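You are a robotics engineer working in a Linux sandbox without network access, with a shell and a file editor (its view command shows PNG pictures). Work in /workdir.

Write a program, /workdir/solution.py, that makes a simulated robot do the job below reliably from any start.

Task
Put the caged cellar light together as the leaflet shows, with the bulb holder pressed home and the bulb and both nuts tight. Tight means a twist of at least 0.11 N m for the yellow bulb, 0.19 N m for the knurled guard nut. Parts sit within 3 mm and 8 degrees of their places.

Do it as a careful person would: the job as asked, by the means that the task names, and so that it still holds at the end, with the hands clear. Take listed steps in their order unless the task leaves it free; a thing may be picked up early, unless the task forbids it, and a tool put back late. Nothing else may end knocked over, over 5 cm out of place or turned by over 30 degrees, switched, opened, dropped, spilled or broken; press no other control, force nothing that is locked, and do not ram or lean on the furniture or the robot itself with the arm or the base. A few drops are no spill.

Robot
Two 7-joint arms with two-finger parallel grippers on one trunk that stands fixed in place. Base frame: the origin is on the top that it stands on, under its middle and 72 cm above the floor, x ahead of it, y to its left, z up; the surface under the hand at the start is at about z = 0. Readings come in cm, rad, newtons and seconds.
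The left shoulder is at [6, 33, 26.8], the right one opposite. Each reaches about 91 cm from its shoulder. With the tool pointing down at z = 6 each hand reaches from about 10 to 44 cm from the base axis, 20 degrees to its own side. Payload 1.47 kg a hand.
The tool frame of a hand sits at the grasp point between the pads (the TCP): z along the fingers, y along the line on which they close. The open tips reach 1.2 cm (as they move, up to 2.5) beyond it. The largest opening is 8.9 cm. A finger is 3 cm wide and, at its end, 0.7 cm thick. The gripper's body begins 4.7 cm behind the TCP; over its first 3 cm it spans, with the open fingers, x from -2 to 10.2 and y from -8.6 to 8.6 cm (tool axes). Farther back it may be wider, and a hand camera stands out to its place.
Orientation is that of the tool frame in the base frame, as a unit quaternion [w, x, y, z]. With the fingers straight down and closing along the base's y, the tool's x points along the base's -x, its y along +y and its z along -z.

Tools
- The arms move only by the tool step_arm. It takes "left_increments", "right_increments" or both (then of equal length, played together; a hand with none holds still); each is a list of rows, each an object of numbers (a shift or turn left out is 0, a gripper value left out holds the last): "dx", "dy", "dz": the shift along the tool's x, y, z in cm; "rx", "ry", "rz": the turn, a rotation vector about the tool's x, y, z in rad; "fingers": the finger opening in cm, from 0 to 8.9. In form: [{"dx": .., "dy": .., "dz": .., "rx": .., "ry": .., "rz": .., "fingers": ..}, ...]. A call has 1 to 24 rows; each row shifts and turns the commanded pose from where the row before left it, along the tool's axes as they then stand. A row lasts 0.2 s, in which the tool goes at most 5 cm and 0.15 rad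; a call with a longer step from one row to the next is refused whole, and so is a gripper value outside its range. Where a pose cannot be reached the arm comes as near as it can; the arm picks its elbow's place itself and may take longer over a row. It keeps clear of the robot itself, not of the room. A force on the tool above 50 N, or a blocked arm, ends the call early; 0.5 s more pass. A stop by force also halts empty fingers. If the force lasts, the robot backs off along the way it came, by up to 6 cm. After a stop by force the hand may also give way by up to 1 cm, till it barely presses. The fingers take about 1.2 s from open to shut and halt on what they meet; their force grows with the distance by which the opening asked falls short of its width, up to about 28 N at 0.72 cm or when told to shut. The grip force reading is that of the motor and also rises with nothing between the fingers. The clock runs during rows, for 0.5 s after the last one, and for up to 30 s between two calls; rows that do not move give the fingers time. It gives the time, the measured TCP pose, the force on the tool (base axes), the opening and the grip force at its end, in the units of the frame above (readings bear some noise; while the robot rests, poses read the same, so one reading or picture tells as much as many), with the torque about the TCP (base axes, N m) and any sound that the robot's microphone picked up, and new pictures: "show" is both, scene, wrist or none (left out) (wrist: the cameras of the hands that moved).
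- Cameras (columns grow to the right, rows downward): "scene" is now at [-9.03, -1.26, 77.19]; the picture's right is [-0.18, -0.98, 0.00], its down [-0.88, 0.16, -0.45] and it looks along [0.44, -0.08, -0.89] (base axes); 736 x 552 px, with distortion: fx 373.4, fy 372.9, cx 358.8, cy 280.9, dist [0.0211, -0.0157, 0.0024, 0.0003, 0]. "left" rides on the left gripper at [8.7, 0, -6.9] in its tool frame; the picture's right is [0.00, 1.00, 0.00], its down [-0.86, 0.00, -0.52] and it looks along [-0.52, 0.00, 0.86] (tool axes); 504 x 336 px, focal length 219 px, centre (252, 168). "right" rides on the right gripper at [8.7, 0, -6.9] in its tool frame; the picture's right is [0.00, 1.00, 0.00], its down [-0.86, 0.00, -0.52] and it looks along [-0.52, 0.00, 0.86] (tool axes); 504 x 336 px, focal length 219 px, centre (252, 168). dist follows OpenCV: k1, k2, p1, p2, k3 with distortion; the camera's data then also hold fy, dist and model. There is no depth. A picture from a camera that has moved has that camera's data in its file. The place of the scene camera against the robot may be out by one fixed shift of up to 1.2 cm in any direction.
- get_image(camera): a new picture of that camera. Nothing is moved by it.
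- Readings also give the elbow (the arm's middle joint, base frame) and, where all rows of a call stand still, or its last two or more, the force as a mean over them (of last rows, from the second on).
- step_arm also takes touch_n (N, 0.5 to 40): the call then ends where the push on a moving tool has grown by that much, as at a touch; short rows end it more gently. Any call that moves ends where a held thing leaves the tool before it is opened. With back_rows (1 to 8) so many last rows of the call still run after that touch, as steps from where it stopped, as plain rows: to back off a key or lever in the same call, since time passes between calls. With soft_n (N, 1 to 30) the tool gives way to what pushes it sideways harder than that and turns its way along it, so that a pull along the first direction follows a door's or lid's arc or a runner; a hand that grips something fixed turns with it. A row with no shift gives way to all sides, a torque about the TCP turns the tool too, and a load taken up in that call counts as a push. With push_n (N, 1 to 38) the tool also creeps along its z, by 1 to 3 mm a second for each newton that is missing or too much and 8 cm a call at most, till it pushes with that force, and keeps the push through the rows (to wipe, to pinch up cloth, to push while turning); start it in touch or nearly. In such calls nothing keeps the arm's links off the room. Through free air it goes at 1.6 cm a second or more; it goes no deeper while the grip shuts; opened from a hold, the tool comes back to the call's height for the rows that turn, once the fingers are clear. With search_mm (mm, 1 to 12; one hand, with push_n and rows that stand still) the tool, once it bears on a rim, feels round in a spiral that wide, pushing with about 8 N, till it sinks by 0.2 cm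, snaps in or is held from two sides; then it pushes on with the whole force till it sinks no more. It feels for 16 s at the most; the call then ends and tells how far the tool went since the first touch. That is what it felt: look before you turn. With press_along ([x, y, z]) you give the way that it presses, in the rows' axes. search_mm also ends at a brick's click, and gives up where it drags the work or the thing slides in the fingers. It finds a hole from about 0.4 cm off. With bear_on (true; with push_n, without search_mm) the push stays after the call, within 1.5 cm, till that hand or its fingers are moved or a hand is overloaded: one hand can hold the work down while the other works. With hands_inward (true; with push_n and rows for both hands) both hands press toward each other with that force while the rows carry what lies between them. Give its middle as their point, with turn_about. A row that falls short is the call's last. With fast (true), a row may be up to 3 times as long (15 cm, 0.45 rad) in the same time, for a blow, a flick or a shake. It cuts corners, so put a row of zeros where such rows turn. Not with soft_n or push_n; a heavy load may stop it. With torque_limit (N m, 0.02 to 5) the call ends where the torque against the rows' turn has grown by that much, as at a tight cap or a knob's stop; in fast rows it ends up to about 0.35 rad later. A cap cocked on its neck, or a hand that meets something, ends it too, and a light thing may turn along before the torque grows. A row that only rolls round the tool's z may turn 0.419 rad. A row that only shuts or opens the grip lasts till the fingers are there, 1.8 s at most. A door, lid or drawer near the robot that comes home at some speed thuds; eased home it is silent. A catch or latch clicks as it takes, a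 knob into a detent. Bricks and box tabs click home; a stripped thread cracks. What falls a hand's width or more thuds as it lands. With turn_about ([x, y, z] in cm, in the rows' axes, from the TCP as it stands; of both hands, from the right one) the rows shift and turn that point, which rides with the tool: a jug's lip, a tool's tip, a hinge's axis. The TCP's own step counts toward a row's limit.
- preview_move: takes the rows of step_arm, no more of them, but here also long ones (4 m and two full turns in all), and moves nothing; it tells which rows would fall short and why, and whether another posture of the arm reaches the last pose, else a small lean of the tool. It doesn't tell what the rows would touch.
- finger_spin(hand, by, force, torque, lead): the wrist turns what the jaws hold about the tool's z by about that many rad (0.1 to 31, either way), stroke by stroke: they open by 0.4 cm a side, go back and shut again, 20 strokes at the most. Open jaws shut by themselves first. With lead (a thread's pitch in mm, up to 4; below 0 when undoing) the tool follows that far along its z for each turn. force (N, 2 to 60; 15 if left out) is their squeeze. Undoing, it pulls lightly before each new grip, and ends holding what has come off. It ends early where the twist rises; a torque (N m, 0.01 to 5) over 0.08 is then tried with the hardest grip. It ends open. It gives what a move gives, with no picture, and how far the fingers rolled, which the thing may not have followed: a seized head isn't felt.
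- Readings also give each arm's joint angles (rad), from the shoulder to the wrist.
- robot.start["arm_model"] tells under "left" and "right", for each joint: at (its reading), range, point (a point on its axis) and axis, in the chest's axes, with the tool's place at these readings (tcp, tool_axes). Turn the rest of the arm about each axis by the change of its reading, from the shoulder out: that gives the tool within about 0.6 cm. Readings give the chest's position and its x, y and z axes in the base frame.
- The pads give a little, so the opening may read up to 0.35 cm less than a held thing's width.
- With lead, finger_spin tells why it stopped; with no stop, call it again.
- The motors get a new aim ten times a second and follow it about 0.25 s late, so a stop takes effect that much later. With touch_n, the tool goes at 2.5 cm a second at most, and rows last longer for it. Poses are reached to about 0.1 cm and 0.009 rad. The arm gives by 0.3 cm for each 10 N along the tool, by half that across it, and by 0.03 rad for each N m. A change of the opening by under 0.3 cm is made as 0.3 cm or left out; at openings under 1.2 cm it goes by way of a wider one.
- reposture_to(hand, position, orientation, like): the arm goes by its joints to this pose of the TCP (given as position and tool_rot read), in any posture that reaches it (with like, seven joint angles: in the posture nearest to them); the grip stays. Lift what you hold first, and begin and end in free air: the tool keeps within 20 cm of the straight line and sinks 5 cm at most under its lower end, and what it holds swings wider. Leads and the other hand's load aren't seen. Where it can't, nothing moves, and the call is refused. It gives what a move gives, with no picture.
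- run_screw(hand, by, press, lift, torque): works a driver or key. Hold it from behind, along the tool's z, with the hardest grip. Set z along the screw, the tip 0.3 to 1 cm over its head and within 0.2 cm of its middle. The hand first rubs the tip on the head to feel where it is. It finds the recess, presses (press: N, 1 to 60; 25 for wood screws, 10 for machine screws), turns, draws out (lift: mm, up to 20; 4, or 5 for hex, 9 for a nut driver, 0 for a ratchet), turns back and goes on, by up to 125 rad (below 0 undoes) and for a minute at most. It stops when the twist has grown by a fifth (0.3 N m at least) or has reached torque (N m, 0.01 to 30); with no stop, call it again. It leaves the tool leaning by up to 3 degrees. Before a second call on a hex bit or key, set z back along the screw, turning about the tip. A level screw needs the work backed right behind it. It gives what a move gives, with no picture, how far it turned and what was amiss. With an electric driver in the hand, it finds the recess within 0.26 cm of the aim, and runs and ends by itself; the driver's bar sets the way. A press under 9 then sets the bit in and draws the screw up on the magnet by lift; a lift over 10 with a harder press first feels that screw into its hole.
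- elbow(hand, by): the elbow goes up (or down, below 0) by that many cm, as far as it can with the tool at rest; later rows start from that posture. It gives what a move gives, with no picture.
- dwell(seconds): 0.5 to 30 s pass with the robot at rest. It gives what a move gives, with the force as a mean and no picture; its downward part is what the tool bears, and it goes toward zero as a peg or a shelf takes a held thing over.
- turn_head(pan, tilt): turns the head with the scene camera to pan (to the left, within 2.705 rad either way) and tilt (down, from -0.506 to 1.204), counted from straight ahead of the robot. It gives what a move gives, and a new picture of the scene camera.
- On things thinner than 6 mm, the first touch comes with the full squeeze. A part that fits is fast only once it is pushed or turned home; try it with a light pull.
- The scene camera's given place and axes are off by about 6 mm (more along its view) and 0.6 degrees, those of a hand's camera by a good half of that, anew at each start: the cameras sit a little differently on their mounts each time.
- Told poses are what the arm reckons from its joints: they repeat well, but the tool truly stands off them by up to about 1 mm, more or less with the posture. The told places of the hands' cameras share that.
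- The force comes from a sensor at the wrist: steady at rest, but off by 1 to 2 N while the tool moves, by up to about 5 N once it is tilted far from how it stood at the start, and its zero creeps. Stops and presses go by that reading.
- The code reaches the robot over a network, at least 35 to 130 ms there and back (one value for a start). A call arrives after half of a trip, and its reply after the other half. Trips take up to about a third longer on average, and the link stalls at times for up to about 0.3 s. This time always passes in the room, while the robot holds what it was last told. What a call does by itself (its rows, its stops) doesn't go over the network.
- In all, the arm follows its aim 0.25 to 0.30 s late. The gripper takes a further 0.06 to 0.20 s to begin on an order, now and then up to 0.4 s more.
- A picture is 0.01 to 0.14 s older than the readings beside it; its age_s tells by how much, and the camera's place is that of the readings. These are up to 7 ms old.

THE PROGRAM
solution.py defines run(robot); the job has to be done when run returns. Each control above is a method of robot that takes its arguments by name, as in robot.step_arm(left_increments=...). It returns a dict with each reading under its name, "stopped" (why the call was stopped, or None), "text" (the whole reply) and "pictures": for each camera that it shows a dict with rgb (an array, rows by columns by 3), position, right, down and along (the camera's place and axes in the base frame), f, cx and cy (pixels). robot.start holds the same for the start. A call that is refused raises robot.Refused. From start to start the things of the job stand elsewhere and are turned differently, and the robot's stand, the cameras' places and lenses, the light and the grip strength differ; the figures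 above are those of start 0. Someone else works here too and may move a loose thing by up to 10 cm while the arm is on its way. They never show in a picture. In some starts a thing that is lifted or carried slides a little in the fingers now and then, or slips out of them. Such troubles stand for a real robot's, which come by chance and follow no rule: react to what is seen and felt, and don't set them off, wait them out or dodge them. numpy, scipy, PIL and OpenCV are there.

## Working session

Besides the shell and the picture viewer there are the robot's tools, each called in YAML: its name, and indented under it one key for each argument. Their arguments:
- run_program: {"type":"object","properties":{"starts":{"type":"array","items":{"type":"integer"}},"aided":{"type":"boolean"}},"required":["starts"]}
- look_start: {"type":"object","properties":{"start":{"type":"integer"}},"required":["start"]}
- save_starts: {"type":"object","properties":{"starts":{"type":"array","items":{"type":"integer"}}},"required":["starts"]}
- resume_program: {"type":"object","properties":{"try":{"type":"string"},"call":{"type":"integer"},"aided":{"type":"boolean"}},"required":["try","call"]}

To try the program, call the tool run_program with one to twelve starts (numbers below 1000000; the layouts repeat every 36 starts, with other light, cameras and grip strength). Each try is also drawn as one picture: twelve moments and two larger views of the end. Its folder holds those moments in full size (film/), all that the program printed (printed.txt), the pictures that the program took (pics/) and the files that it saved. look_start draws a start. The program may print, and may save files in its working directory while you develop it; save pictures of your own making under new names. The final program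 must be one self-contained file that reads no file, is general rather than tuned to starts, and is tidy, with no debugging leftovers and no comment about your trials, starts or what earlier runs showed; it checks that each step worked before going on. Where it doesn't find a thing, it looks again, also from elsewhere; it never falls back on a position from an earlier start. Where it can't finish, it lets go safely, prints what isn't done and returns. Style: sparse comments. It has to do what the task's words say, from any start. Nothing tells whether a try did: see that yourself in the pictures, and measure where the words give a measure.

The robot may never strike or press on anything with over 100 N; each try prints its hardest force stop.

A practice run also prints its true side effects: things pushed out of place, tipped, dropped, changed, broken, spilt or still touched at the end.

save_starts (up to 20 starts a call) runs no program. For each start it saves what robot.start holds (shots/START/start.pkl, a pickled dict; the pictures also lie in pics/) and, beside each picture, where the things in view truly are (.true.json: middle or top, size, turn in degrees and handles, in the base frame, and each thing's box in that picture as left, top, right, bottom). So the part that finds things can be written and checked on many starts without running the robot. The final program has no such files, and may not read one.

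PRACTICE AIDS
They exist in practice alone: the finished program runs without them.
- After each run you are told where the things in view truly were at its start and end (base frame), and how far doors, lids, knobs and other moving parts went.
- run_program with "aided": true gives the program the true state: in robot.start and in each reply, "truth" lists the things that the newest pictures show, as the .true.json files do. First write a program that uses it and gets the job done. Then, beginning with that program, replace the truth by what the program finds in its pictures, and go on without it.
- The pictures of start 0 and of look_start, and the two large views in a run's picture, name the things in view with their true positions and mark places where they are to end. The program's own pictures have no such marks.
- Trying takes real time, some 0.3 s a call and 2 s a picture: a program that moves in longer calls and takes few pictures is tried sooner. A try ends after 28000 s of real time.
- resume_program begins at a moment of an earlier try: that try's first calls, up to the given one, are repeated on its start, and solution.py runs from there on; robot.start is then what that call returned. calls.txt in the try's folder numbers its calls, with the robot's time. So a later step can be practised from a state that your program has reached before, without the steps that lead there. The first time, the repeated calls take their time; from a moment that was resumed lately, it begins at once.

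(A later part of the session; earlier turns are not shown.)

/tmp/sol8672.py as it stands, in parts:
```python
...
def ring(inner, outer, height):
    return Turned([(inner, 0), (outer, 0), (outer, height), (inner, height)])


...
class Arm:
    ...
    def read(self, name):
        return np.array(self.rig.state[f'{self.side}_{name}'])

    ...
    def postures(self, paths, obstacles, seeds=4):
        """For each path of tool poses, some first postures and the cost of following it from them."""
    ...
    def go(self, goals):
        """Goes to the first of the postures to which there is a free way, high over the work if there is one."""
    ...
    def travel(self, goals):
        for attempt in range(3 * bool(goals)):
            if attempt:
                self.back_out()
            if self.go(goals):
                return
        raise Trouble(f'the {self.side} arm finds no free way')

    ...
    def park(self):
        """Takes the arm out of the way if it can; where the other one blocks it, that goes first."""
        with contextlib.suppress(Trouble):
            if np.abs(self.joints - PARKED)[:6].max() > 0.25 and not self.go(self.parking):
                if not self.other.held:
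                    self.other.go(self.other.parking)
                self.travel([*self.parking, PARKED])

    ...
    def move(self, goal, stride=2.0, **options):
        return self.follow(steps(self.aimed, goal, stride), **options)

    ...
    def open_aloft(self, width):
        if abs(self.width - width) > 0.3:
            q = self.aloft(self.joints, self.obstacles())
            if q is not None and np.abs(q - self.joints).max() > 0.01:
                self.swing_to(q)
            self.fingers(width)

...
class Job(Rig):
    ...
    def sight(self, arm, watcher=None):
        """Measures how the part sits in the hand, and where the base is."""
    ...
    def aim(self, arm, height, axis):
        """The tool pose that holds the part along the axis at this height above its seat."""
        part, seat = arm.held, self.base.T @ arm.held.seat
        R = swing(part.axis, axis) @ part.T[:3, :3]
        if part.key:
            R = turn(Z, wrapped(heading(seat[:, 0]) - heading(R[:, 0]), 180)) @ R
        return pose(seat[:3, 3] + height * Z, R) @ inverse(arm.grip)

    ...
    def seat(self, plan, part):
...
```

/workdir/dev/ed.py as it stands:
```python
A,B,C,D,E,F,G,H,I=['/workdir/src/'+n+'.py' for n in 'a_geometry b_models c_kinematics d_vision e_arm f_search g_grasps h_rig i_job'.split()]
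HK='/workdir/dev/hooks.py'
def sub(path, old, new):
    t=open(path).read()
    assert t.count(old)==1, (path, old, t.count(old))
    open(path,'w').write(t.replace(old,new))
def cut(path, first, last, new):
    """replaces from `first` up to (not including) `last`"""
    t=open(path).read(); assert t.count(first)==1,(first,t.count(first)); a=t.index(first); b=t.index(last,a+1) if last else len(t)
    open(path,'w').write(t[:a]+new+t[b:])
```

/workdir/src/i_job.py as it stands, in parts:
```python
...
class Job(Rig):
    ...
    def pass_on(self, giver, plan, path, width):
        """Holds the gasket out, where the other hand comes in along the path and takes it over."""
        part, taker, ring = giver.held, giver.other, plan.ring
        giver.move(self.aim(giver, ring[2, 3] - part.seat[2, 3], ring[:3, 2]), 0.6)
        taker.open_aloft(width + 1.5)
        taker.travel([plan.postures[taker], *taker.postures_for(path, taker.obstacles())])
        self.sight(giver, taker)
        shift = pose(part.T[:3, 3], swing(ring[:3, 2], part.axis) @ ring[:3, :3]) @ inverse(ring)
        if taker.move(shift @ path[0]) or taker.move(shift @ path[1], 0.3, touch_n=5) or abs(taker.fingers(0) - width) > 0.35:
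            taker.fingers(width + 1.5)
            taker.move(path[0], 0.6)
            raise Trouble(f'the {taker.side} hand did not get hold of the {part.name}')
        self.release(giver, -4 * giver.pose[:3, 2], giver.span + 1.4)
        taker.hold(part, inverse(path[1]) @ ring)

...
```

```bash
cd /workdir; cat > /tmp/e.py <<'EOF'
exec(open('/workdir/dev/ed.py').read())
cut(I,"        giver.move(self.aim(giver, ring[2, 3]","        self.sight(giver, taker)",'''        taker.open_aloft(width + 1.5)
        if not taker.go([plan.postures[taker]]):
            giver.park()
            taker.travel([plan.postures[taker]])
            giver.travel([plan.postures[giver]])
        giver.move(self.aim(giver, ring[2, 3] - part.seat[2, 3], ring[:3, 2]), 0.6, touch_n=8)
''')
EOF
python /tmp/e.py; export OMP_NUM_THREADS=1 OPENBLAS_NUM_THREADS=1; (python dev/dry.py $(for i in $(seq 0 2 35); do echo $i:3; done) > /tmp/d1.txt 2>&1 &); python dev/dry.py $(for i in $(seq 1 2 35); do echo $i:3; done) | cut -c1-200; sleep 10; cut -c1-200 /tmp/d1.txt
```

```text
1 ga[det2 w28,46,99 2s] t83 n46 p16 cpu3
3 ga[det2 w28,46,107 2s] t87 n47 p16 cpu3
5 ga[det1 w28,46,51 2s] t79 n45 p16 cpu2
7 ga[det2 w28,46,99 2s] t83 n48 p16 cpu2
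9 ga[w28,46,67 1s] t80 n45 p16 cpu2
11 ga[det2 w28,46,99 2s] t86 n49 p16 cpu2
13 ga[detX(2s)*2 noroutel1(2s)*2 det2 low*2 w33,54,115 detX*2 norouter1(1s) norouter0(1s) det2(2s) 12s] t88 n51 p16 cpu12
15 ga[det2 w28,46,99 2s] t86 n49 p16 cpu2
17 ga[det2 w28,46,115 2s] t82 n47 p16 cpu2
19 ga[det2 w28,46,99 2s] t83 n46 p16 cpu2
21 ga[detX(2s) noroutel1(2s) det4(2s) low w28,46,91 detX*2 norouter1(1s) norouter0(1s) det3 8s] t91 n53 p16 cpu9
23 ga[w28,46,51 1s] t79 n45 p16 cpu2
25 ga[det2 w28,46,115 2s] t82 n47 p16 cpu2
27 ga[w28,46,115 1s] t80 n46 p16 cpu2
29 ga[det2 w28,46,99 2s] t85 n48 p16 cpu2
31 ga[det2 w28,46,51 2s] t83 n47 p16 cpu2
33 ga[det2 w28,46,115 2s] t81 n46 p16 cpu2
35 ga[det3 w28,46,59 2s] t85 n50 p16 cpu2
0 ga[det2 w28,46,115 3s] t82 n47 p16 cpu3
2 ga[det3 w28,46,115 2s] t83 n47 p16 cpu2
4 ga[w28,46,115 2s] t76 n46 p16 cpu2
6 ga[det2*2 w28,46,131 3s] t88 n46 p16 cpu3
8 ga[det3 w28,46,91 det1 3s] t83 n45 p16 cpu3
10 ga[det3 w28,46,99 2s] t84 n49 p16 cpu3
12 ga[det1 detX(2s)*2 noroutel1(2s) noroutel0(2s) det2 w28,46,75 7s] t85 n51 p16 cpu8
14 ga[det3 w28,46,99 2s] t83 n49 p16 cpu2
16 ga[det2 w28,46,99 3s] t83 n48 p16 cpu3
18 ga[det2 w28,46,115 2s] t81 n46 p16 cpu3
20 ga[det2 w28,46,115 2s] t81 n46 p16 cpu2
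22 ga[det2*2 w28,46,91 3s] t77 n46 p16 cpu3
24 ga[det2 w28,46,91 det1 3s] t83 n46 p16 cpu3
26 ga[w28,46,116 2s] t78 n43 p16 cpu2
28 ga[det4 w28,46,91 det1 3s] t81 n46 p16 cpu3
30 ga[w28,46,51 1s] t79 n45 p16 cpu2
32 ga[det2 w28,46,131 2s] t84 n46 p16 cpu2
34 ga[w28,46,124 2s] t88 n48 p16 cpu2
```

```bash
cd /workdir; ls; ls src dev; wc -l src/*; cat dev/hooks.py; cat dev/build.py
```

```text
__pycache__
base_dev.py
dev
lib_dev.py
mont.py
pics
runs
shots
solution.py
src
start0
tab.py
dev:
build.py
cache
count
data.py
dry.py
e1.py
e2.py
e3.py
e4.py
e5.py
ed.py
fit_base.py
fit_parts.py
fitlib.py
hooks.py
mk.sh
none.py
ov.py
p1.py
p2.py
r1.py
r2.py
r3.py
r4.py
r5.py
r6.py
r7.py
r8.py
r9.py
rect.py
replan.py
replay.py
sum.sh
survey0.py
t_cal.py
t_col.py
t_face.py
t_find.py
t_hand.py
t_leaf.py
t_look.py
t_plan.py
t_ref.py
t_show.py
t_steps.py
t_tint.py
tri.py
undump.py
why.py

src:
a_geometry.py
b_models.py
c_kinematics.py
d_vision.py
e_arm.py
f_search.py
g_grasps.py
h_rig.py
i_job.py
   326 src/a_geometry.py
   156 src/b_models.py
    93 src/c_kinematics.py
   248 src/d_vision.py
   396 src/e_arm.py
   136 src/f_search.py
   248 src/g_grasps.py
   166 src/h_rig.py
   315 src/i_job.py
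  2084 total
import pickle as _pk, time as _tm, traceback as _tb
np.set_printoptions(precision=2,suppress=True,linewidth=200)
_LOG=open('log.txt','w')
def log(*a): print(*a,file=_LOG,flush=True)
class Proxy:
    def __init__(s,r,n=0): s._r=r; s.n=n; s.start=r.start; s.Refused=r.Refused; s.last=r.start
    def __getattr__(s,name):
        f=getattr(s._r,name)
        def g(**k):
            s.n+=1
            try: r=f(**k)
            except s._r.Refused as e: log('  #%d %s REFUSED %s'%(s.n,name,e),{a:np.round(b,2).tolist() if a!='hand' else b for a,b in k.items() if 'incr' not in a},'from',s.last.get(k.get('hand','left')+'_joint angles')); raise
            if name=='preview_move': log('PREVIEW',r['text'][:200])
            if name in('get_image','preview_move'): return r
            s.last=r
            h=k.get('hand') or ('left' if 'left_increments' in k else 'right'); rows=k.get(h+'_increments',[])
            o={a:(np.round(b,2).tolist()) for a,b in k.items() if a not in('hand','position','orientation','like') and 'incr' not in a}
            extra=[l for l in r['text'].split('\n') if 'heard' in l or 'reach' in l or 'search' in l or 'sank' in l]
            log('  #%d t%.0f %s %s %s'%(s.n,r['t'],name[:6],h[0],len(rows) or ''),o or '',np.array(r[h+'_position']),'F',np.array(r[h+'_ft_force']).round(1),'Tz %.3f'%r[h+'_wrist_torque'][2],'w',r[h+'_width'],('STOP '+r['stopped'].replace('the force on the tool changed by as much as was asked','touch').split('; the commanded')[0]) if r['stopped'] else '',*extra)
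            return r
        return g
_N=[0]
def draw(tag,things,views,others,focus,rad,size=300):
    ims=[]
    for v in views:
        pts=np.concatenate([v.project(v.outline(t,[*things,*others])[0]) for t in things])
        c=v.project(np.array(focus,float)); h=rad*v.focus/max(local(v.T,focus)[2],3)
        k=size/2/h; A=np.array([[-k,0,size/2+k*c[0]],[0,-k,size/2+k*c[1]]])
        im=cv2.warpAffine(np.ascontiguousarray(v.rgb[...,::-1]),A,(size,size),flags=cv2.INTER_CUBIC); raw=im.copy()
        for p in np.clip(pts@A[:,:2].T+A[:,2],-9,9999): cv2.circle(im,tuple((p*4).astype(int)),3,(0,255,0),-1,cv2.LINE_AA,2)
        ims.append(np.r_[im,raw])
    if ims: _N[0]+=1; cv2.imwrite('o%03d_%s.jpg'%(_N[0],tag.replace(' ','_')),np.concatenate(ims,1),[cv2.IMWRITE_JPEG_QUALITY,90]); return 'o%03d'%_N[0]
def tl(T): return '%s tilt %.1f yaw %.1f'%(T[:3,3],angle(T[:3,2],Z),heading(T[:,0]))
def wrap(cls,name,after=None):
    f=getattr(cls,name)
    def g(self,*a,**k):
        t0=_tm.process_time(); r=f(self,*a,**k)
        if after: after(self,r,*a,**k)
        return r
    setattr(cls,name,g)
_V=[]
wrap(Arm,'picture',lambda s,r:(_V.append(r),_V.__delitem__(slice(0,-3))))
def _loc(s,views,part): log('LOCATED',part.name,tl(part.T),'like %.2f'%likeness(part,views,s.known),draw('loc '+part.name,[part],views,s.known,part.middle,part.size*1.5+.5),'cpu %.0f'%_tm.process_time())
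wrap(Rig,'locate',_loc)
def _sight(s,r,arm,watcher=None):
    base=bool(watcher)
    p=arm.held; vs=_V[-2:] if watcher else _V[-1:]; rel=inverse(s.base.T@p.seat)@p.T
    log('SIGHT',p.name,'rel',tl(rel),'grip',arm.grip[:3,3],'%.1f'%angle(arm.grip[:3,2],-Z),'like',np.array([likeness(p,[v],s.known) for v in vs]),'base',s.base.T[:3,3],'%.1f'%heading(s.base.T[:,0]),np.array([agreement(s.base,[v],s.known) for v in vs]),
        draw('sight '+p.name,[p]+([s.base] if base else []),vs,s.known,p.middle,p.size*1.3+2.5))
wrap(Job,'sight',_sight)
wrap(Rig,'find_parts',lambda s,r,*a,**k:log('FOUND',*['\n    %s %s'%(p.name,None if p.T is None else tl(p.T)) for p in s.loose],'cpu %.0f'%_tm.process_time()))
_search=search
def search(part,centre,reach,*a):
    T,sc=_search(part,centre,reach,*a); log('search',part.name,reach,None if T is None else tl(T),'%.2f'%sc); return T,sc
_plan=plan_carry
def plan_carry(rig,part):
    dump(rig,'plan',part=rig.parts.index(part))
    p,final=_plan(rig,part); log('PLAN',part.name,p.arm.side,'cost %.1f gap %.1f'%(p.cost,p.gap),'tilts %.0f %.0f'%(angle(-p.pick[1][:3,2],Z),angle(-p.place[1][:3,2],Z)),'final' if final else 'hold %d rest '%part.holds.index(p.here.hold)+tl(p.there.T),'cpu %.0f'%_tm.process_time()); return p,final
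_fit=fit
_chk=Job.inspect
def _check(s,part,views=None,sunk=0.0):
    global fit
    def ff(u,views,*a,**k):
        _fit(u,views,*a,**k)
        if u[0].things==[part]: log('SEAT',part.name,tl(pose(local(s.base.T@part.seat,part.middle)-part.shape.middle,part.T[:3,:3])),'like %.2f'%likeness(part,views,s.known),len(views),'base',s.base.T[:3,3],'%.1f'%heading(s.base.T[:,0]),draw('seat '+part.name,[part,s.base],views,s.known,part.middle,part.size*1.3+2.5))
    fit=ff
    try: return _chk(s,part,views,sunk)
    finally: fit=_fit
Job.inspect=_check
_TR=[]
_stays=Rig.stays
def _st(s,part,views,within):
    r=_stays(s,part,views,within)
    if not r or within==0.5: log('STAYS',part.name,within,r,'%.2f'%likeness(part,views,s.known),'' if r else draw('stays '+part.name,[part],views,s.known,part.middle,part.size*1.5+2))
    return r
Rig.stays=_st
_stroke=Job.stroke
def _sk(s,arm,part,tool,span):
    r=_stroke(s,arm,part,tool,span); part.strokes=getattr(part,'strokes',0)+1
    if r: log('TIGHT',part.name,'%.3f'%r,'after',part.strokes,'strokes of',span)
    return r
Job.stroke=_sk
_tinit=Trouble.__init__
Trouble.__init__=lambda s,m:(log('TROUBLE',m),_TR.append(m),_tinit(s,m))[2]
def snapshot(job,tag):
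    _pk.dump(dict(n=job.robot.n,things=[t.T for t in job.things[:6]],parts=[(p.T,p.seat,p.seated,p.done) for p in job.parts],mounts=[(a.mount.offset,a.mount.grey) for a in job.arms]),open('snap_%s.pkl'%tag.replace(' ','_'),'wb')); log('SNAP',tag,'call',job.robot.n)
def restore(job,path,n=0):
    d=_pk.load(open(path,'rb')); job.robot.n=n or d['n']
    for t,T in zip(job.things,d['things']): t.T=T
    for p,v in zip(job.parts,d['parts']): p.T,_,p.seated,p.done=v; p.seat=v[1] if p.seated else p.seat
    for a,(o,g) in zip(job.arms,d['mounts']): a.mount.offset,a.mount.grey=o,g
    job.canopy=Thing(Shape(hull=[LOOSE_ROOM]),job.board.T)
_ps=plan_strokes
def plan_strokes(rig,part):
    r=_ps(rig,part); log('STROKES',part.name,r[0].side,r[2],'tilt %.0f'%angle(-r[1][1][:3,2],Z),r[1][1][:3,3],'cpu %.0f'%_tm.process_time()); return r

_route=Arm.route
def _rt(s,goal,high):
    r=_route(s,goal,high)
    if r is None: log('NO ROUTE',s.side,high,s.joints,goal); dump(s.rig,'route',goal=goal,side=s.side)
    return r
Arm.route=_rt
DEBUG=0

_H=Handover.__init__
def _hi(s,rig,part):
    _H(s,rig,part); log('HANDOVER taker',s.arm.side,'cost %.1f tilt %.0f gap %.2f bearing %.0f'%(s.cost,angle(s.axis,Z),s.gap,heading(s.away)),'cpu %.0f'%_tm.process_time())
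Handover.__init__=_hi
_ins=Job.insert
def _insert(s,arm,gap):
    r=_ins(s,arm,gap)
    if DEBUG: s.sight(arm,arm.other)
    return r
Job.insert=_insert

def dump(job,tag,**k):
    st=lambda r:{a:b for a,b in r.items() if a not in('pictures','truth')}
    _pk.dump(dict(k,start=st(job.robot.start),state=st(job.state),things=[t.T for t in job.things[:6]],parts=[(p.T,p.seat,p.seated,p.done) for p in job.parts],mounts=[(a.mount.offset,a.mount.grey) for a in job.arms],n=job.robot.n,
        held=[(a.held and job.parts.index(a.held),a.grip,a.caution) for a in job.arms]),open('dump_%s_%d.pkl'%(tag,job.robot.n),'wb'))
_complete=Job.complete
def _cp(s,part):
    _complete(s,part); snapshot(s,part.name)
Job.complete=_cp
_explore=Rig.explore
def _ex(s):
    _explore(s); log('BOARD',tl(s.board.T),'base',tl(s.base.T),'leaflet',s.leaflet.T is not None,[a.mount.offset*(1,1,1,57,57,57) for a in s.arms]); snapshot(s,'explored')
Rig.explore=_ex
_run=run
def run(robot):
    p=Proxy(robot)
    try: _run(p)
    except Exception: log(_tb.format_exc()); print('EXC',_tb.format_exc()[-200:])
    log('END cpu %.0f'%_tm.process_time()); print('calls',p.n,'cpu %.0f'%_tm.process_time(),'troubles',len(_TR))
class Abort(Exception): pass
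LIMIT=3
def _guard(cls,name):
    f=getattr(cls,name)
    def g(s,*a,**k):
        if s.failures>=LIMIT: raise Abort('too many failures')
        return f(s,*a,**k)
    setattr(cls,name,g)
_guard(Job,'found_seated'); _guard(Job,'tighten')
import os as _os
log('ENV',_os.cpu_count(),{k:v for k,v in _os.environ.items() if 'THREAD' in k},cv2.getNumThreads())
"""build.py [dev files...]: concatenates src into solution.py; dev files are appended."""
import sys,glob,re
parts=sorted(glob.glob('/workdir/src/[a-z]_*.py'))+sys.argv[1:]
out=[]
for p in parts:
    t=''.join(l for l in open(p) if '# build: drop' not in l).strip('\n')
    out.append(t)
open('/workdir/solution.py','w').write('\n\n\n'.join(out)+'\n')
```

```bash
cd /workdir; cat src/e_arm.py
```

```text
from d_vision import *  # build: drop

DOWN = np.diag([-1.0, 1.0, -1.0])
CAMERA = pose((8.7, 0, -6.9), np.array([[0, 1, 0], [-0.856, 0, -0.517], [-0.517, 0, 0.856]]).T)
GIVE = np.array([0.015, 0.015, 0.03])
# Parked, an arm leans away from the work and turns the bulge of its shoulder away from it.
PARKED = np.array([-2.2, 0.25, 1.55, 1.58, -0.25, 1.55, 0])
# Spheres round the wrist and the hand, in the tool frame.
HAND_BALLS = np.array([(9.3, 0, -8.3), (0, 3.5, -5), (0, -3.5, -5), (0, 0, -0.5)]), np.array([3.2, 4, 4, 3.5])


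class Trouble(Exception):
    """A step did not go as planned."""


class Refusal(Trouble):
    """The robot would not make a move."""


def spare_room(points, needs, obstacles, enough=2.0):
    """For each set of points, the least distance to an obstacle beyond what the points need."""
    spare, within = np.full(len(points), enough), enough + np.max(needs)
    columns = np.ascontiguousarray(points.transpose(0, 2, 1))
    low, high = columns.min(2) - within, columns.max(2) + within
    for thing in obstacles:
        box = apply(thing.T, thing.shape.corners)
        near = ((box.min(0) < high) & (box.max(0) > low)).all(1)
        if near.any():
            spare[near] = np.minimum(spare[near], (thing.distance(points[near], within) - needs).min(1))
    return spare


def carried(tools, points):
    return points @ tools[:, :3, :3].transpose(0, 2, 1) + tools[:, None, :3, 3]


def hand_room(tools, width, obstacles, load=None):
    """Spare room of the hand, and of the points that it carries, at each tool pose."""
    _, points, needs = hand(width)
    if load is not None:
        points, needs = np.r_[points, load], np.r_[needs, np.zeros(len(load))]
    spare = spare_room(carried(tools, points[::7]), needs[::7], obstacles)
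    free = spare > -0.5
    if free.any():
        spare[free] = spare_room(carried(tools[free], points), needs, obstacles)
    return spare


def steps(start, goal, stride):
    count = int(max(norm(goal[:3, 3] - start[:3, 3]) / stride, norm(turn_between(start, goal)) / 0.1)) + 1
    return [between(start, goal, (k + 1) / count) for k in range(count)]


def ranked(postures, costs):
    """The postures that are of use and differ from each other, the best first."""
    kept = []
    for k in np.argsort(costs):
        if np.isfinite(costs[k]) and all(np.abs(postures[k] - q).max() > 0.5 for q in kept):
            kept.append(postures[k])
    return kept


class Arm:
    """One arm: where it is, where it may go, and the calls that take it there."""

    def __init__(self, rig, side):
        self.rig, self.side = rig, side
        start = rig.robot.start
        self.linkage = Linkage(start['arm_model'][side], pose(start['chest position'], np.transpose(start['chest axes'])))
        self.mount, self.caution = Mount(), 0.0
        self.held, self.grip, self.span = None, None, 0.0
        self.aimed, self.idle_force = self.pose, np.zeros(3)

    def read(self, name):
        return np.array(self.rig.state[f'{self.side}_{name}'])

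    @property
    def other(self):
        return next(arm for arm in self.rig.arms if arm is not self)

    @property
    def pose(self):
        return pose(self.read('position'), Rotation.from_quat(np.roll(self.read('tool_rot'), -1)).as_matrix())

    @property
    def joints(self):
        return self.read('joint angles')

    @property
    def width(self):
        return float(self.read('width'))

    @property
    def push(self):
        return self.read('ft_force') - self.idle_force

    def twist(self, point):
        """The torque on the hand about the upright line through the point."""
        return (self.read('wrist_torque') + np.cross(self.pose[:3, 3] - point, self.push) / 100)[2]

    @property
    def load(self):
        return apply(self.grip, self.held.shape.skin) if self.held else None

    def hold(self, part, grip):
        """Notes that the fingers have shut on the part; they centre it and square it to the grip that was meant."""
        self.held, self.span = part, self.width
        self.grip = shifted(grip, (local(self.pose, part.middle) - apply(grip, part.shape.middle)) * (1, 0, 1))
        part.T = self.pose @ self.grip

    def lose(self):
        part, self.held = self.held, None
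        part.T, part.left_at = None, part.middle
        raise Trouble(f'the {part.name} has left the hand')

    def body(self, q=None):
        """The hand and the links as obstacles, now or in posture q."""
        balls, tools = self.linkage.balls(self.joints if q is None else q)
        return [Thing(hand(self.width)[0], self.pose if q is None else tools[0]),
                Thing(Shape([Balls(balls[0], Linkage.RADII + self.other.caution)]), np.eye(4))]

    def obstacles(self, alone=False):
        """What this arm has to keep clear of; `alone` takes the other arm as parked."""
        things = [t for t in self.rig.things if t.T is not None and t is not self.held]
        return things + self.other.body(PARKED if alone else None)

    def tool_room(self, tools, obstacles):
        """Spare room of the hand and of its load, which keeps farther off the robot than off other things."""
        room = hand_room(tools, self.width, obstacles, self.load)
        if not self.held:
            return room
        robot = [self.rig.mast, *(arm.linkage.column for arm in self.rig.arms)]
        return np.minimum(room, spare_room(carried(tools, self.load[::3]), 2.2 + self.caution, robot))

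    def links_room(self, q, obstacles):
        """Spare room of the links against the obstacles, and of the wrist and the hand against the robot."""
        balls, tools = self.linkage.balls(q)
        outer = np.concatenate([balls[:, 7:], carried(tools, HAND_BALLS[0])], 1)
        radii = np.r_[Linkage.RADII[7:], HAND_BALLS[1]]
        gaps = np.linalg.norm(outer[:, 3:, None] - balls[:, None, :8], axis=-1) - radii[3:, None] - Linkage.RADII[:8]
        links = [t for t in obstacles if isinstance(t.shape.bodies[0], Balls)]
        own = np.minimum(gaps.min((1, 2)), spare_room(outer, radii, [arm.linkage.column for arm in self.rig.arms], 4.0))
        return np.minimum.reduce([spare_room(balls, Linkage.RADII, obstacles, 4.0), own - 0.5 * self.caution,
                                  spare_room(outer[:, -4:], radii[-4:], links, 4.0)])

    def postures(self, paths, obstacles, seeds=4):
        """For each path of tool poses, some first postures and the cost of following it from them."""
        count = len(paths)
        starts = np.concatenate([self.linkage.seeds(paths[:, 0], seeds), np.tile(self.joints, (count, 1, 1))], 1)
        paths = np.repeat(paths, seeds + 1, 0)
        q, cost = starts.reshape(-1, 7), np.zeros(len(paths))
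        live, first = np.arange(len(paths)), np.zeros((len(paths), 7))
        for k in range(paths.shape[1]):
            reached, fine = self.linkage.solve(paths[live, k], q)
            if k:
                fine &= np.abs(reached - q).max(1) < 1.3
            else:
                first = reached
            room = self.links_room(reached, obstacles)
            fine &= room > 0.3
            cost[live] = np.maximum(cost[live], self.linkage.strain(reached) + 0.15 * (4 - room))
            cost[live[~fine]] = np.inf
            live, q = live[fine], reached[fine]
            if not len(live):
                break
        across = np.maximum(-paths[:, 0, 1, 3] * np.sign(self.linkage.shoulder[1]), 0)
        cost += 0.04 * np.abs(first - self.joints).sum(1) + 0.025 * across + self.rig.whims(len(cost))
        return first.reshape(count, -1, 7), cost.reshape(count, -1)

    def efforts(self, paths, obstacles, seeds=4):
        return self.postures(paths, obstacles, seeds)[1].min(1)

    def postures_for(self, path, obstacles):
        q, cost = self.postures(np.array([path]), obstacles, 12)
        return ranked(q[0], cost[0])

    def passable(self, a, b, obstacles):
        q = np.linspace(a, b, int(np.abs(b - a).max() / 0.05) + 2)
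        room = self.links_room(q, obstacles)
        if room.min() < min(0.5, room[0]) - 0.2:
            return False
        tools = self.linkage.chain(q)[2]
        room = self.tool_room(tools, obstacles)
        gone = np.r_[0, np.cumsum(np.linalg.norm(np.diff(tools[:, :3, 3], axis=0), axis=1))]
        needed = np.minimum(np.minimum(room[0] + 0.15 * gone, room[-1] + 0.15 * (gone[-1] - gone)), 1.9) - 0.2
        return bool((room >= needed).all())

    def raised(self, q, by):
        return self.linkage.solve(shifted(self.linkage.chain(q)[2][0], by * Z), q)[0][0]

    def aloft(self, q, obstacles):
        """A posture above all that may lie about to which there is a free way from q, straight up or aslant."""
        tool, canopy = self.linkage.chain(q)[2][0], [self.rig.canopy]
        for ways in [Z], circle(0.35, 1, count=8)[0], circle(0.8, 1, count=8)[0], circle(1.5, 1, count=8)[0]:
            reached, found = np.tile(q, (len(ways), 1)), {}
            for by in np.arange(0, 30, 2.5):
                reached, fine = self.linkage.solve(np.array([shifted(tool, by * way) for way in ways]), reached)
                balls, tools = self.linkage.balls(reached)
                room = np.minimum(self.tool_room(tools, canopy), spare_room(balls, Linkage.RADII, canopy))
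                found = {k: reached[k] for k in np.flatnonzero(fine & (room > 1.5))} | found
                if len(found) >= fine.sum():
                    break
            for end in sorted(found.values(), key=lambda end: -self.links_room(end, obstacles)[0]):
                if self.passable(q, end, obstacles):
                    return end

    def detour(self, start, end, obstacles):
        """Postures from start to end, found in a web of chance ones whose links are checked as they are needed."""
        chance = self.rig.chance
        nodes = start + chance.uniform(-0.2, 1.2, (500, 1)).clip(0, 1) * (end - start)
        nodes = (nodes + chance.normal(0, chance.uniform(0.05, 0.7, (500, 1)), (500, 7))).clip(*0.93 * self.linkage.range.T)
        tools = self.linkage.chain(nodes)[2]
        nodes = nodes[(tools[:, 0, 3] > 0) & (tools[:, 2, 3] < 60) & (self.links_room(nodes, obstacles) > 1.5)
                      & (self.tool_room(tools, obstacles) > 1.9)]
        nodes = np.r_[[start, end], nodes]
        free = functools.cache(lambda a, b: self.passable(nodes[a], nodes[b], obstacles))
        costs = np.linalg.norm((nodes[:, None] - nodes) * (1, 1.5, 1, 1.2, 0.6, 0.6, 0.3), axis=2) ** 1.7
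        for _ in range(200):
            onward, path = dijkstra(costs, indices=1, return_predecessors=True)[1], [0]
            while path[-1] > 1 or len(path) == 1:
                path.append(onward[path[-1]])
            if path[-1] < 0:
                return
            blocked = [(a, b) for a, b in zip(path, path[1:]) if not free(a, b)]
            for a, b in blocked:
                costs[a, b] = costs[b, a] = 0
            if not blocked:
                stops = [0]
                while stops[-1] != 1:
                    stops.append(next(b for b in reversed(path) if free(stops[-1], b)))
                return list(nodes[stops])

    def route(self, goal, high):
        """Postures by which the joints get to the goal without meeting anything."""
        start, end, obstacles = self.joints, goal, self.obstacles()
        if high:
            start, end = self.aloft(start, obstacles), self.aloft(end, obstacles)
            if start is None or end is None:
                return
            obstacles.append(self.rig.canopy)
        for by in 0, 6, 14:
            stops = [start, self.raised((start + end) / 2, by), end] if by else [start, end]
            if all(self.passable(a, b, obstacles) for a, b in zip(stops, stops[1:])):
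                return [*stops, goal]
        stops = self.detour(start, end, obstacles)
        return stops and [*stops, goal]

    def call(self, control, goal, **arguments):
        """Works a control that is to end at the goal, and keeps track of the pose that the arm is told to hold."""
        try:
            self.rig.state = getattr(self.rig.robot, control)(**arguments)
        except self.rig.robot.Refused as refusal:
            raise Refusal(f'{control} was refused: {refusal}')
        now, way = self.pose, goal[:3, 3] - self.aimed[:3, 3]
        likely = shifted(now, -now[:3, :3] @ (GIVE * (self.push @ now[:3, :3])))
        if self.rig.state['stopped'] and norm(way) > 0.01:
            goal = between(self.aimed, goal, (now[:3, 3] - self.aimed[:3, 3]) @ way / norm(way) ** 2)
        lost = norm(goal[:3, 3] - likely[:3, 3]) > 0.18 or norm(turn_between(goal, now)) > 0.025
        self.aimed = goal if not lost else likely if norm(self.push) > 3 else now
        if self.held:
            self.held.T = now @ self.grip
            if self.width < 0.55 * self.span or 'left the tool' in (self.rig.state['stopped'] or ''):
                self.lose()
        return self.rig.state['stopped']

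    def swing_to(self, q, depth=0):
        tools = self.linkage.chain(np.linspace(self.joints, q, 13))[2]
        points = tools[:, :3, 3]
        bulge = np.linalg.norm(points - np.linspace(points[0], points[-1], 13), axis=1).max()
        if depth < 3 and (bulge > 14 or points[:, 2].min() < min(points[0, 2], points[-1, 2]) - 3):
            self.swing_to((self.joints + q) / 2, depth + 1)
            return self.swing_to(q, depth + 1)
        quaternion = np.roll(Rotation.from_matrix(tools[-1, :3, :3]).as_quat(), 1)
        try:
            stopped = self.call('reposture_to', tools[-1], hand=self.side, position=points[-1].tolist(),
                                orientation=quaternion.tolist(), like=q.tolist())
        except Refusal:
            if 'fall short' in self.rig.robot.preview_move(**self.rows(tools[1:]))['text']:
                self.caution = min(self.caution + 1.2, 3.0)
                raise
            stopped = self.follow([step for a, b in zip(tools, tools[1:]) for step in steps(a, b, 2.0)], touch_n=15)
        if stopped:
            raise Trouble(f'the {self.side} arm was stopped: {stopped}')
        self.idle_force = self.read('ft_force')

    def back_out(self):
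        """Leaves a tight place in a straight line, the way that keeps most room."""
        back, obstacles = -self.aimed[:3, 2], self.obstacles()
        ways = [Z, back, unit(Z + back), *unit(circle(1, 1.5, count=8)[0])]
        paths = np.array([[shifted(self.aimed, by * way) for by in np.arange(0.5, 8.1, 0.5)] for way in ways])
        room = np.array([hand_room(path, self.width, obstacles, self.load) for path in paths])
        q, fine = self.linkage.solve(paths[:, -1], np.tile(self.joints, (len(ways), 1)))
        merit = 3 * np.minimum(room.min(1), 0.3) + np.minimum(room[:, -1], self.links_room(q, obstacles)) + np.array(ways)[:, 2]
        self.follow(paths[(merit - 9 * ~fine).argmax()], touch_n=8)

    def go(self, goals):
        """Goes to the first of the postures to which there is a free way, high over the work if there is one."""
        for high, goal in itertools.product((True, False), goals[:3]):
            route = self.route(goal, high)
            if route:
                for last, stop in zip([self.joints, *route], route):
                    if np.abs(stop - last).max() > 0.01:
                        self.swing_to(stop)
                return True

    def travel(self, goals):
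        for attempt in range(3 * bool(goals)):
            if attempt:
                self.back_out()
            if self.go(goals):
                return
        raise Trouble(f'the {self.side} arm finds no free way')

    @property
    def parking(self):
        return [np.r_[PARKED[:6], self.joints[6].clip(-2.6, 2.6)]]

    def park(self):
        """Takes the arm out of the way if it can; where the other one blocks it, that goes first."""
        with contextlib.suppress(Trouble):
            if np.abs(self.joints - PARKED)[:6].max() > 0.25 and not self.go(self.parking):
                if not self.other.held:
                    self.other.go(self.other.parking)
                self.travel([*self.parking, PARKED])

    def rows(self, path):
        stops = [self.aimed, *path]
        rows = [np.r_[local(a, b[:3, 3]), turn_between(a, b) @ a[:3, :3]].round(6) for a, b in zip(stops, stops[1:])]
        return {f'{self.side}_increments': [dict(zip(('dx', 'dy', 'dz', 'rx', 'ry', 'rz'), row.tolist())) for row in rows]}

    def follow(self, path, **options):
        """Takes the tool through the poses, one to a row; tells why it was stopped, if it was."""
        for k in range(0, len(path), 24):
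            stopped = self.call('step_arm', path[k:k + 24][-1], **self.rows(path[k:k + 24]), **options)
            if stopped:
                return stopped

    def move(self, goal, stride=2.0, **options):
        return self.follow(steps(self.aimed, goal, stride), **options)

    def lift(self, by, stride=1.0, **options):
        return self.move(shifted(self.aimed, by * Z), stride, **options)

    def press(self, force, **options):
        self.follow([self.aimed] * 6, push_n=force, press_along=(-self.aimed[2, :3]).tolist(), **options)

    def unload(self):
        """Takes back the give of the arm after it has pushed."""
        for _ in range(2):
            if norm(self.push) > 3:
                self.move(pose(self.pose[:3, 3], self.aimed[:3, :3]), 0.3)

    def open_aloft(self, width):
        if abs(self.width - width) > 0.3:
            q = self.aloft(self.joints, self.obstacles())
            if q is not None and np.abs(q - self.joints).max() > 0.01:
                self.swing_to(q)
            self.fingers(width)

    def fingers(self, width):
        self.call('step_arm', self.aimed, **{f'{self.side}_increments': [{'fingers': float(np.clip(width, 0, OPEN))}]})
        return self.width

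    def view(self, reply):
        return View(reply['pictures'][self.side], self.mount, self.pose, self.width, self.other.body())

    def picture(self):
        return self.view(self.rig.robot.get_image(camera=self.side))

    def viewpoints(self, points, distance, elevation, bearing=None, keep_off=()):
        """The postures with the best free view of the points from near the wished place."""
        target, obstacles = np.mean(points, 0), self.obstacles() + list(keep_off)
        wishes = np.array(list(itertools.product((0, 4, 9), (0, -12, 12, -24, 24), range(0, 360, 20), (0, 90, 180, 270))))
        wishes = wishes[np.abs(wishes[:, 1] + elevation - 52) < 38]
        cost = 0.08 * wishes[:, 0] + 0.03 * np.abs(wishes[:, 1]) + 0.1 * (wishes[:, 3] > 0)
        if bearing is None:
            cost += 0.002 * np.abs(wrapped(wishes[:, 2] - heading(self.linkage.shoulder - target), 360))
        else:
            cost += 0.012 * np.abs(wrapped(wishes[:, 2:3] - bearing, 360)).min(1)
        found, totals = [], []
        for batch in np.array_split(np.argsort(cost), len(cost) // 60):
            if cost[batch[0]] > min(totals, default=np.inf) - 0.5:
                break
            farther, higher, around, roll = wishes[batch].T
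            facing = Rotation.from_euler('ZYZ', np.c_[around, -90 - elevation - higher, roll - 90], True).as_matrix()
            cameras = poses(target - (distance + farther)[:, None] * facing[..., 2], facing @ turn(X, -8))
            tools = cameras @ inverse(CAMERA)
            free = hand_room(tools, self.width, obstacles) > 1.9
            if not free.any():
                continue
            q, effort = self.postures(tools[free, None], obstacles)
            hidden = [np.mean(np.any([t.hides(points, eye) for t in obstacles if t.shape.opaque], 0)) if fine else 1
                      for eye, fine in zip(cameras[free, :3, 3], np.isfinite(effort).any(1))]
            found += list(q[np.arange(len(q)), effort.argmin(1)])
            totals += list(cost[batch][free] + effort.min(1) + 4 * np.array(hidden))
        return ranked(found, totals)
```

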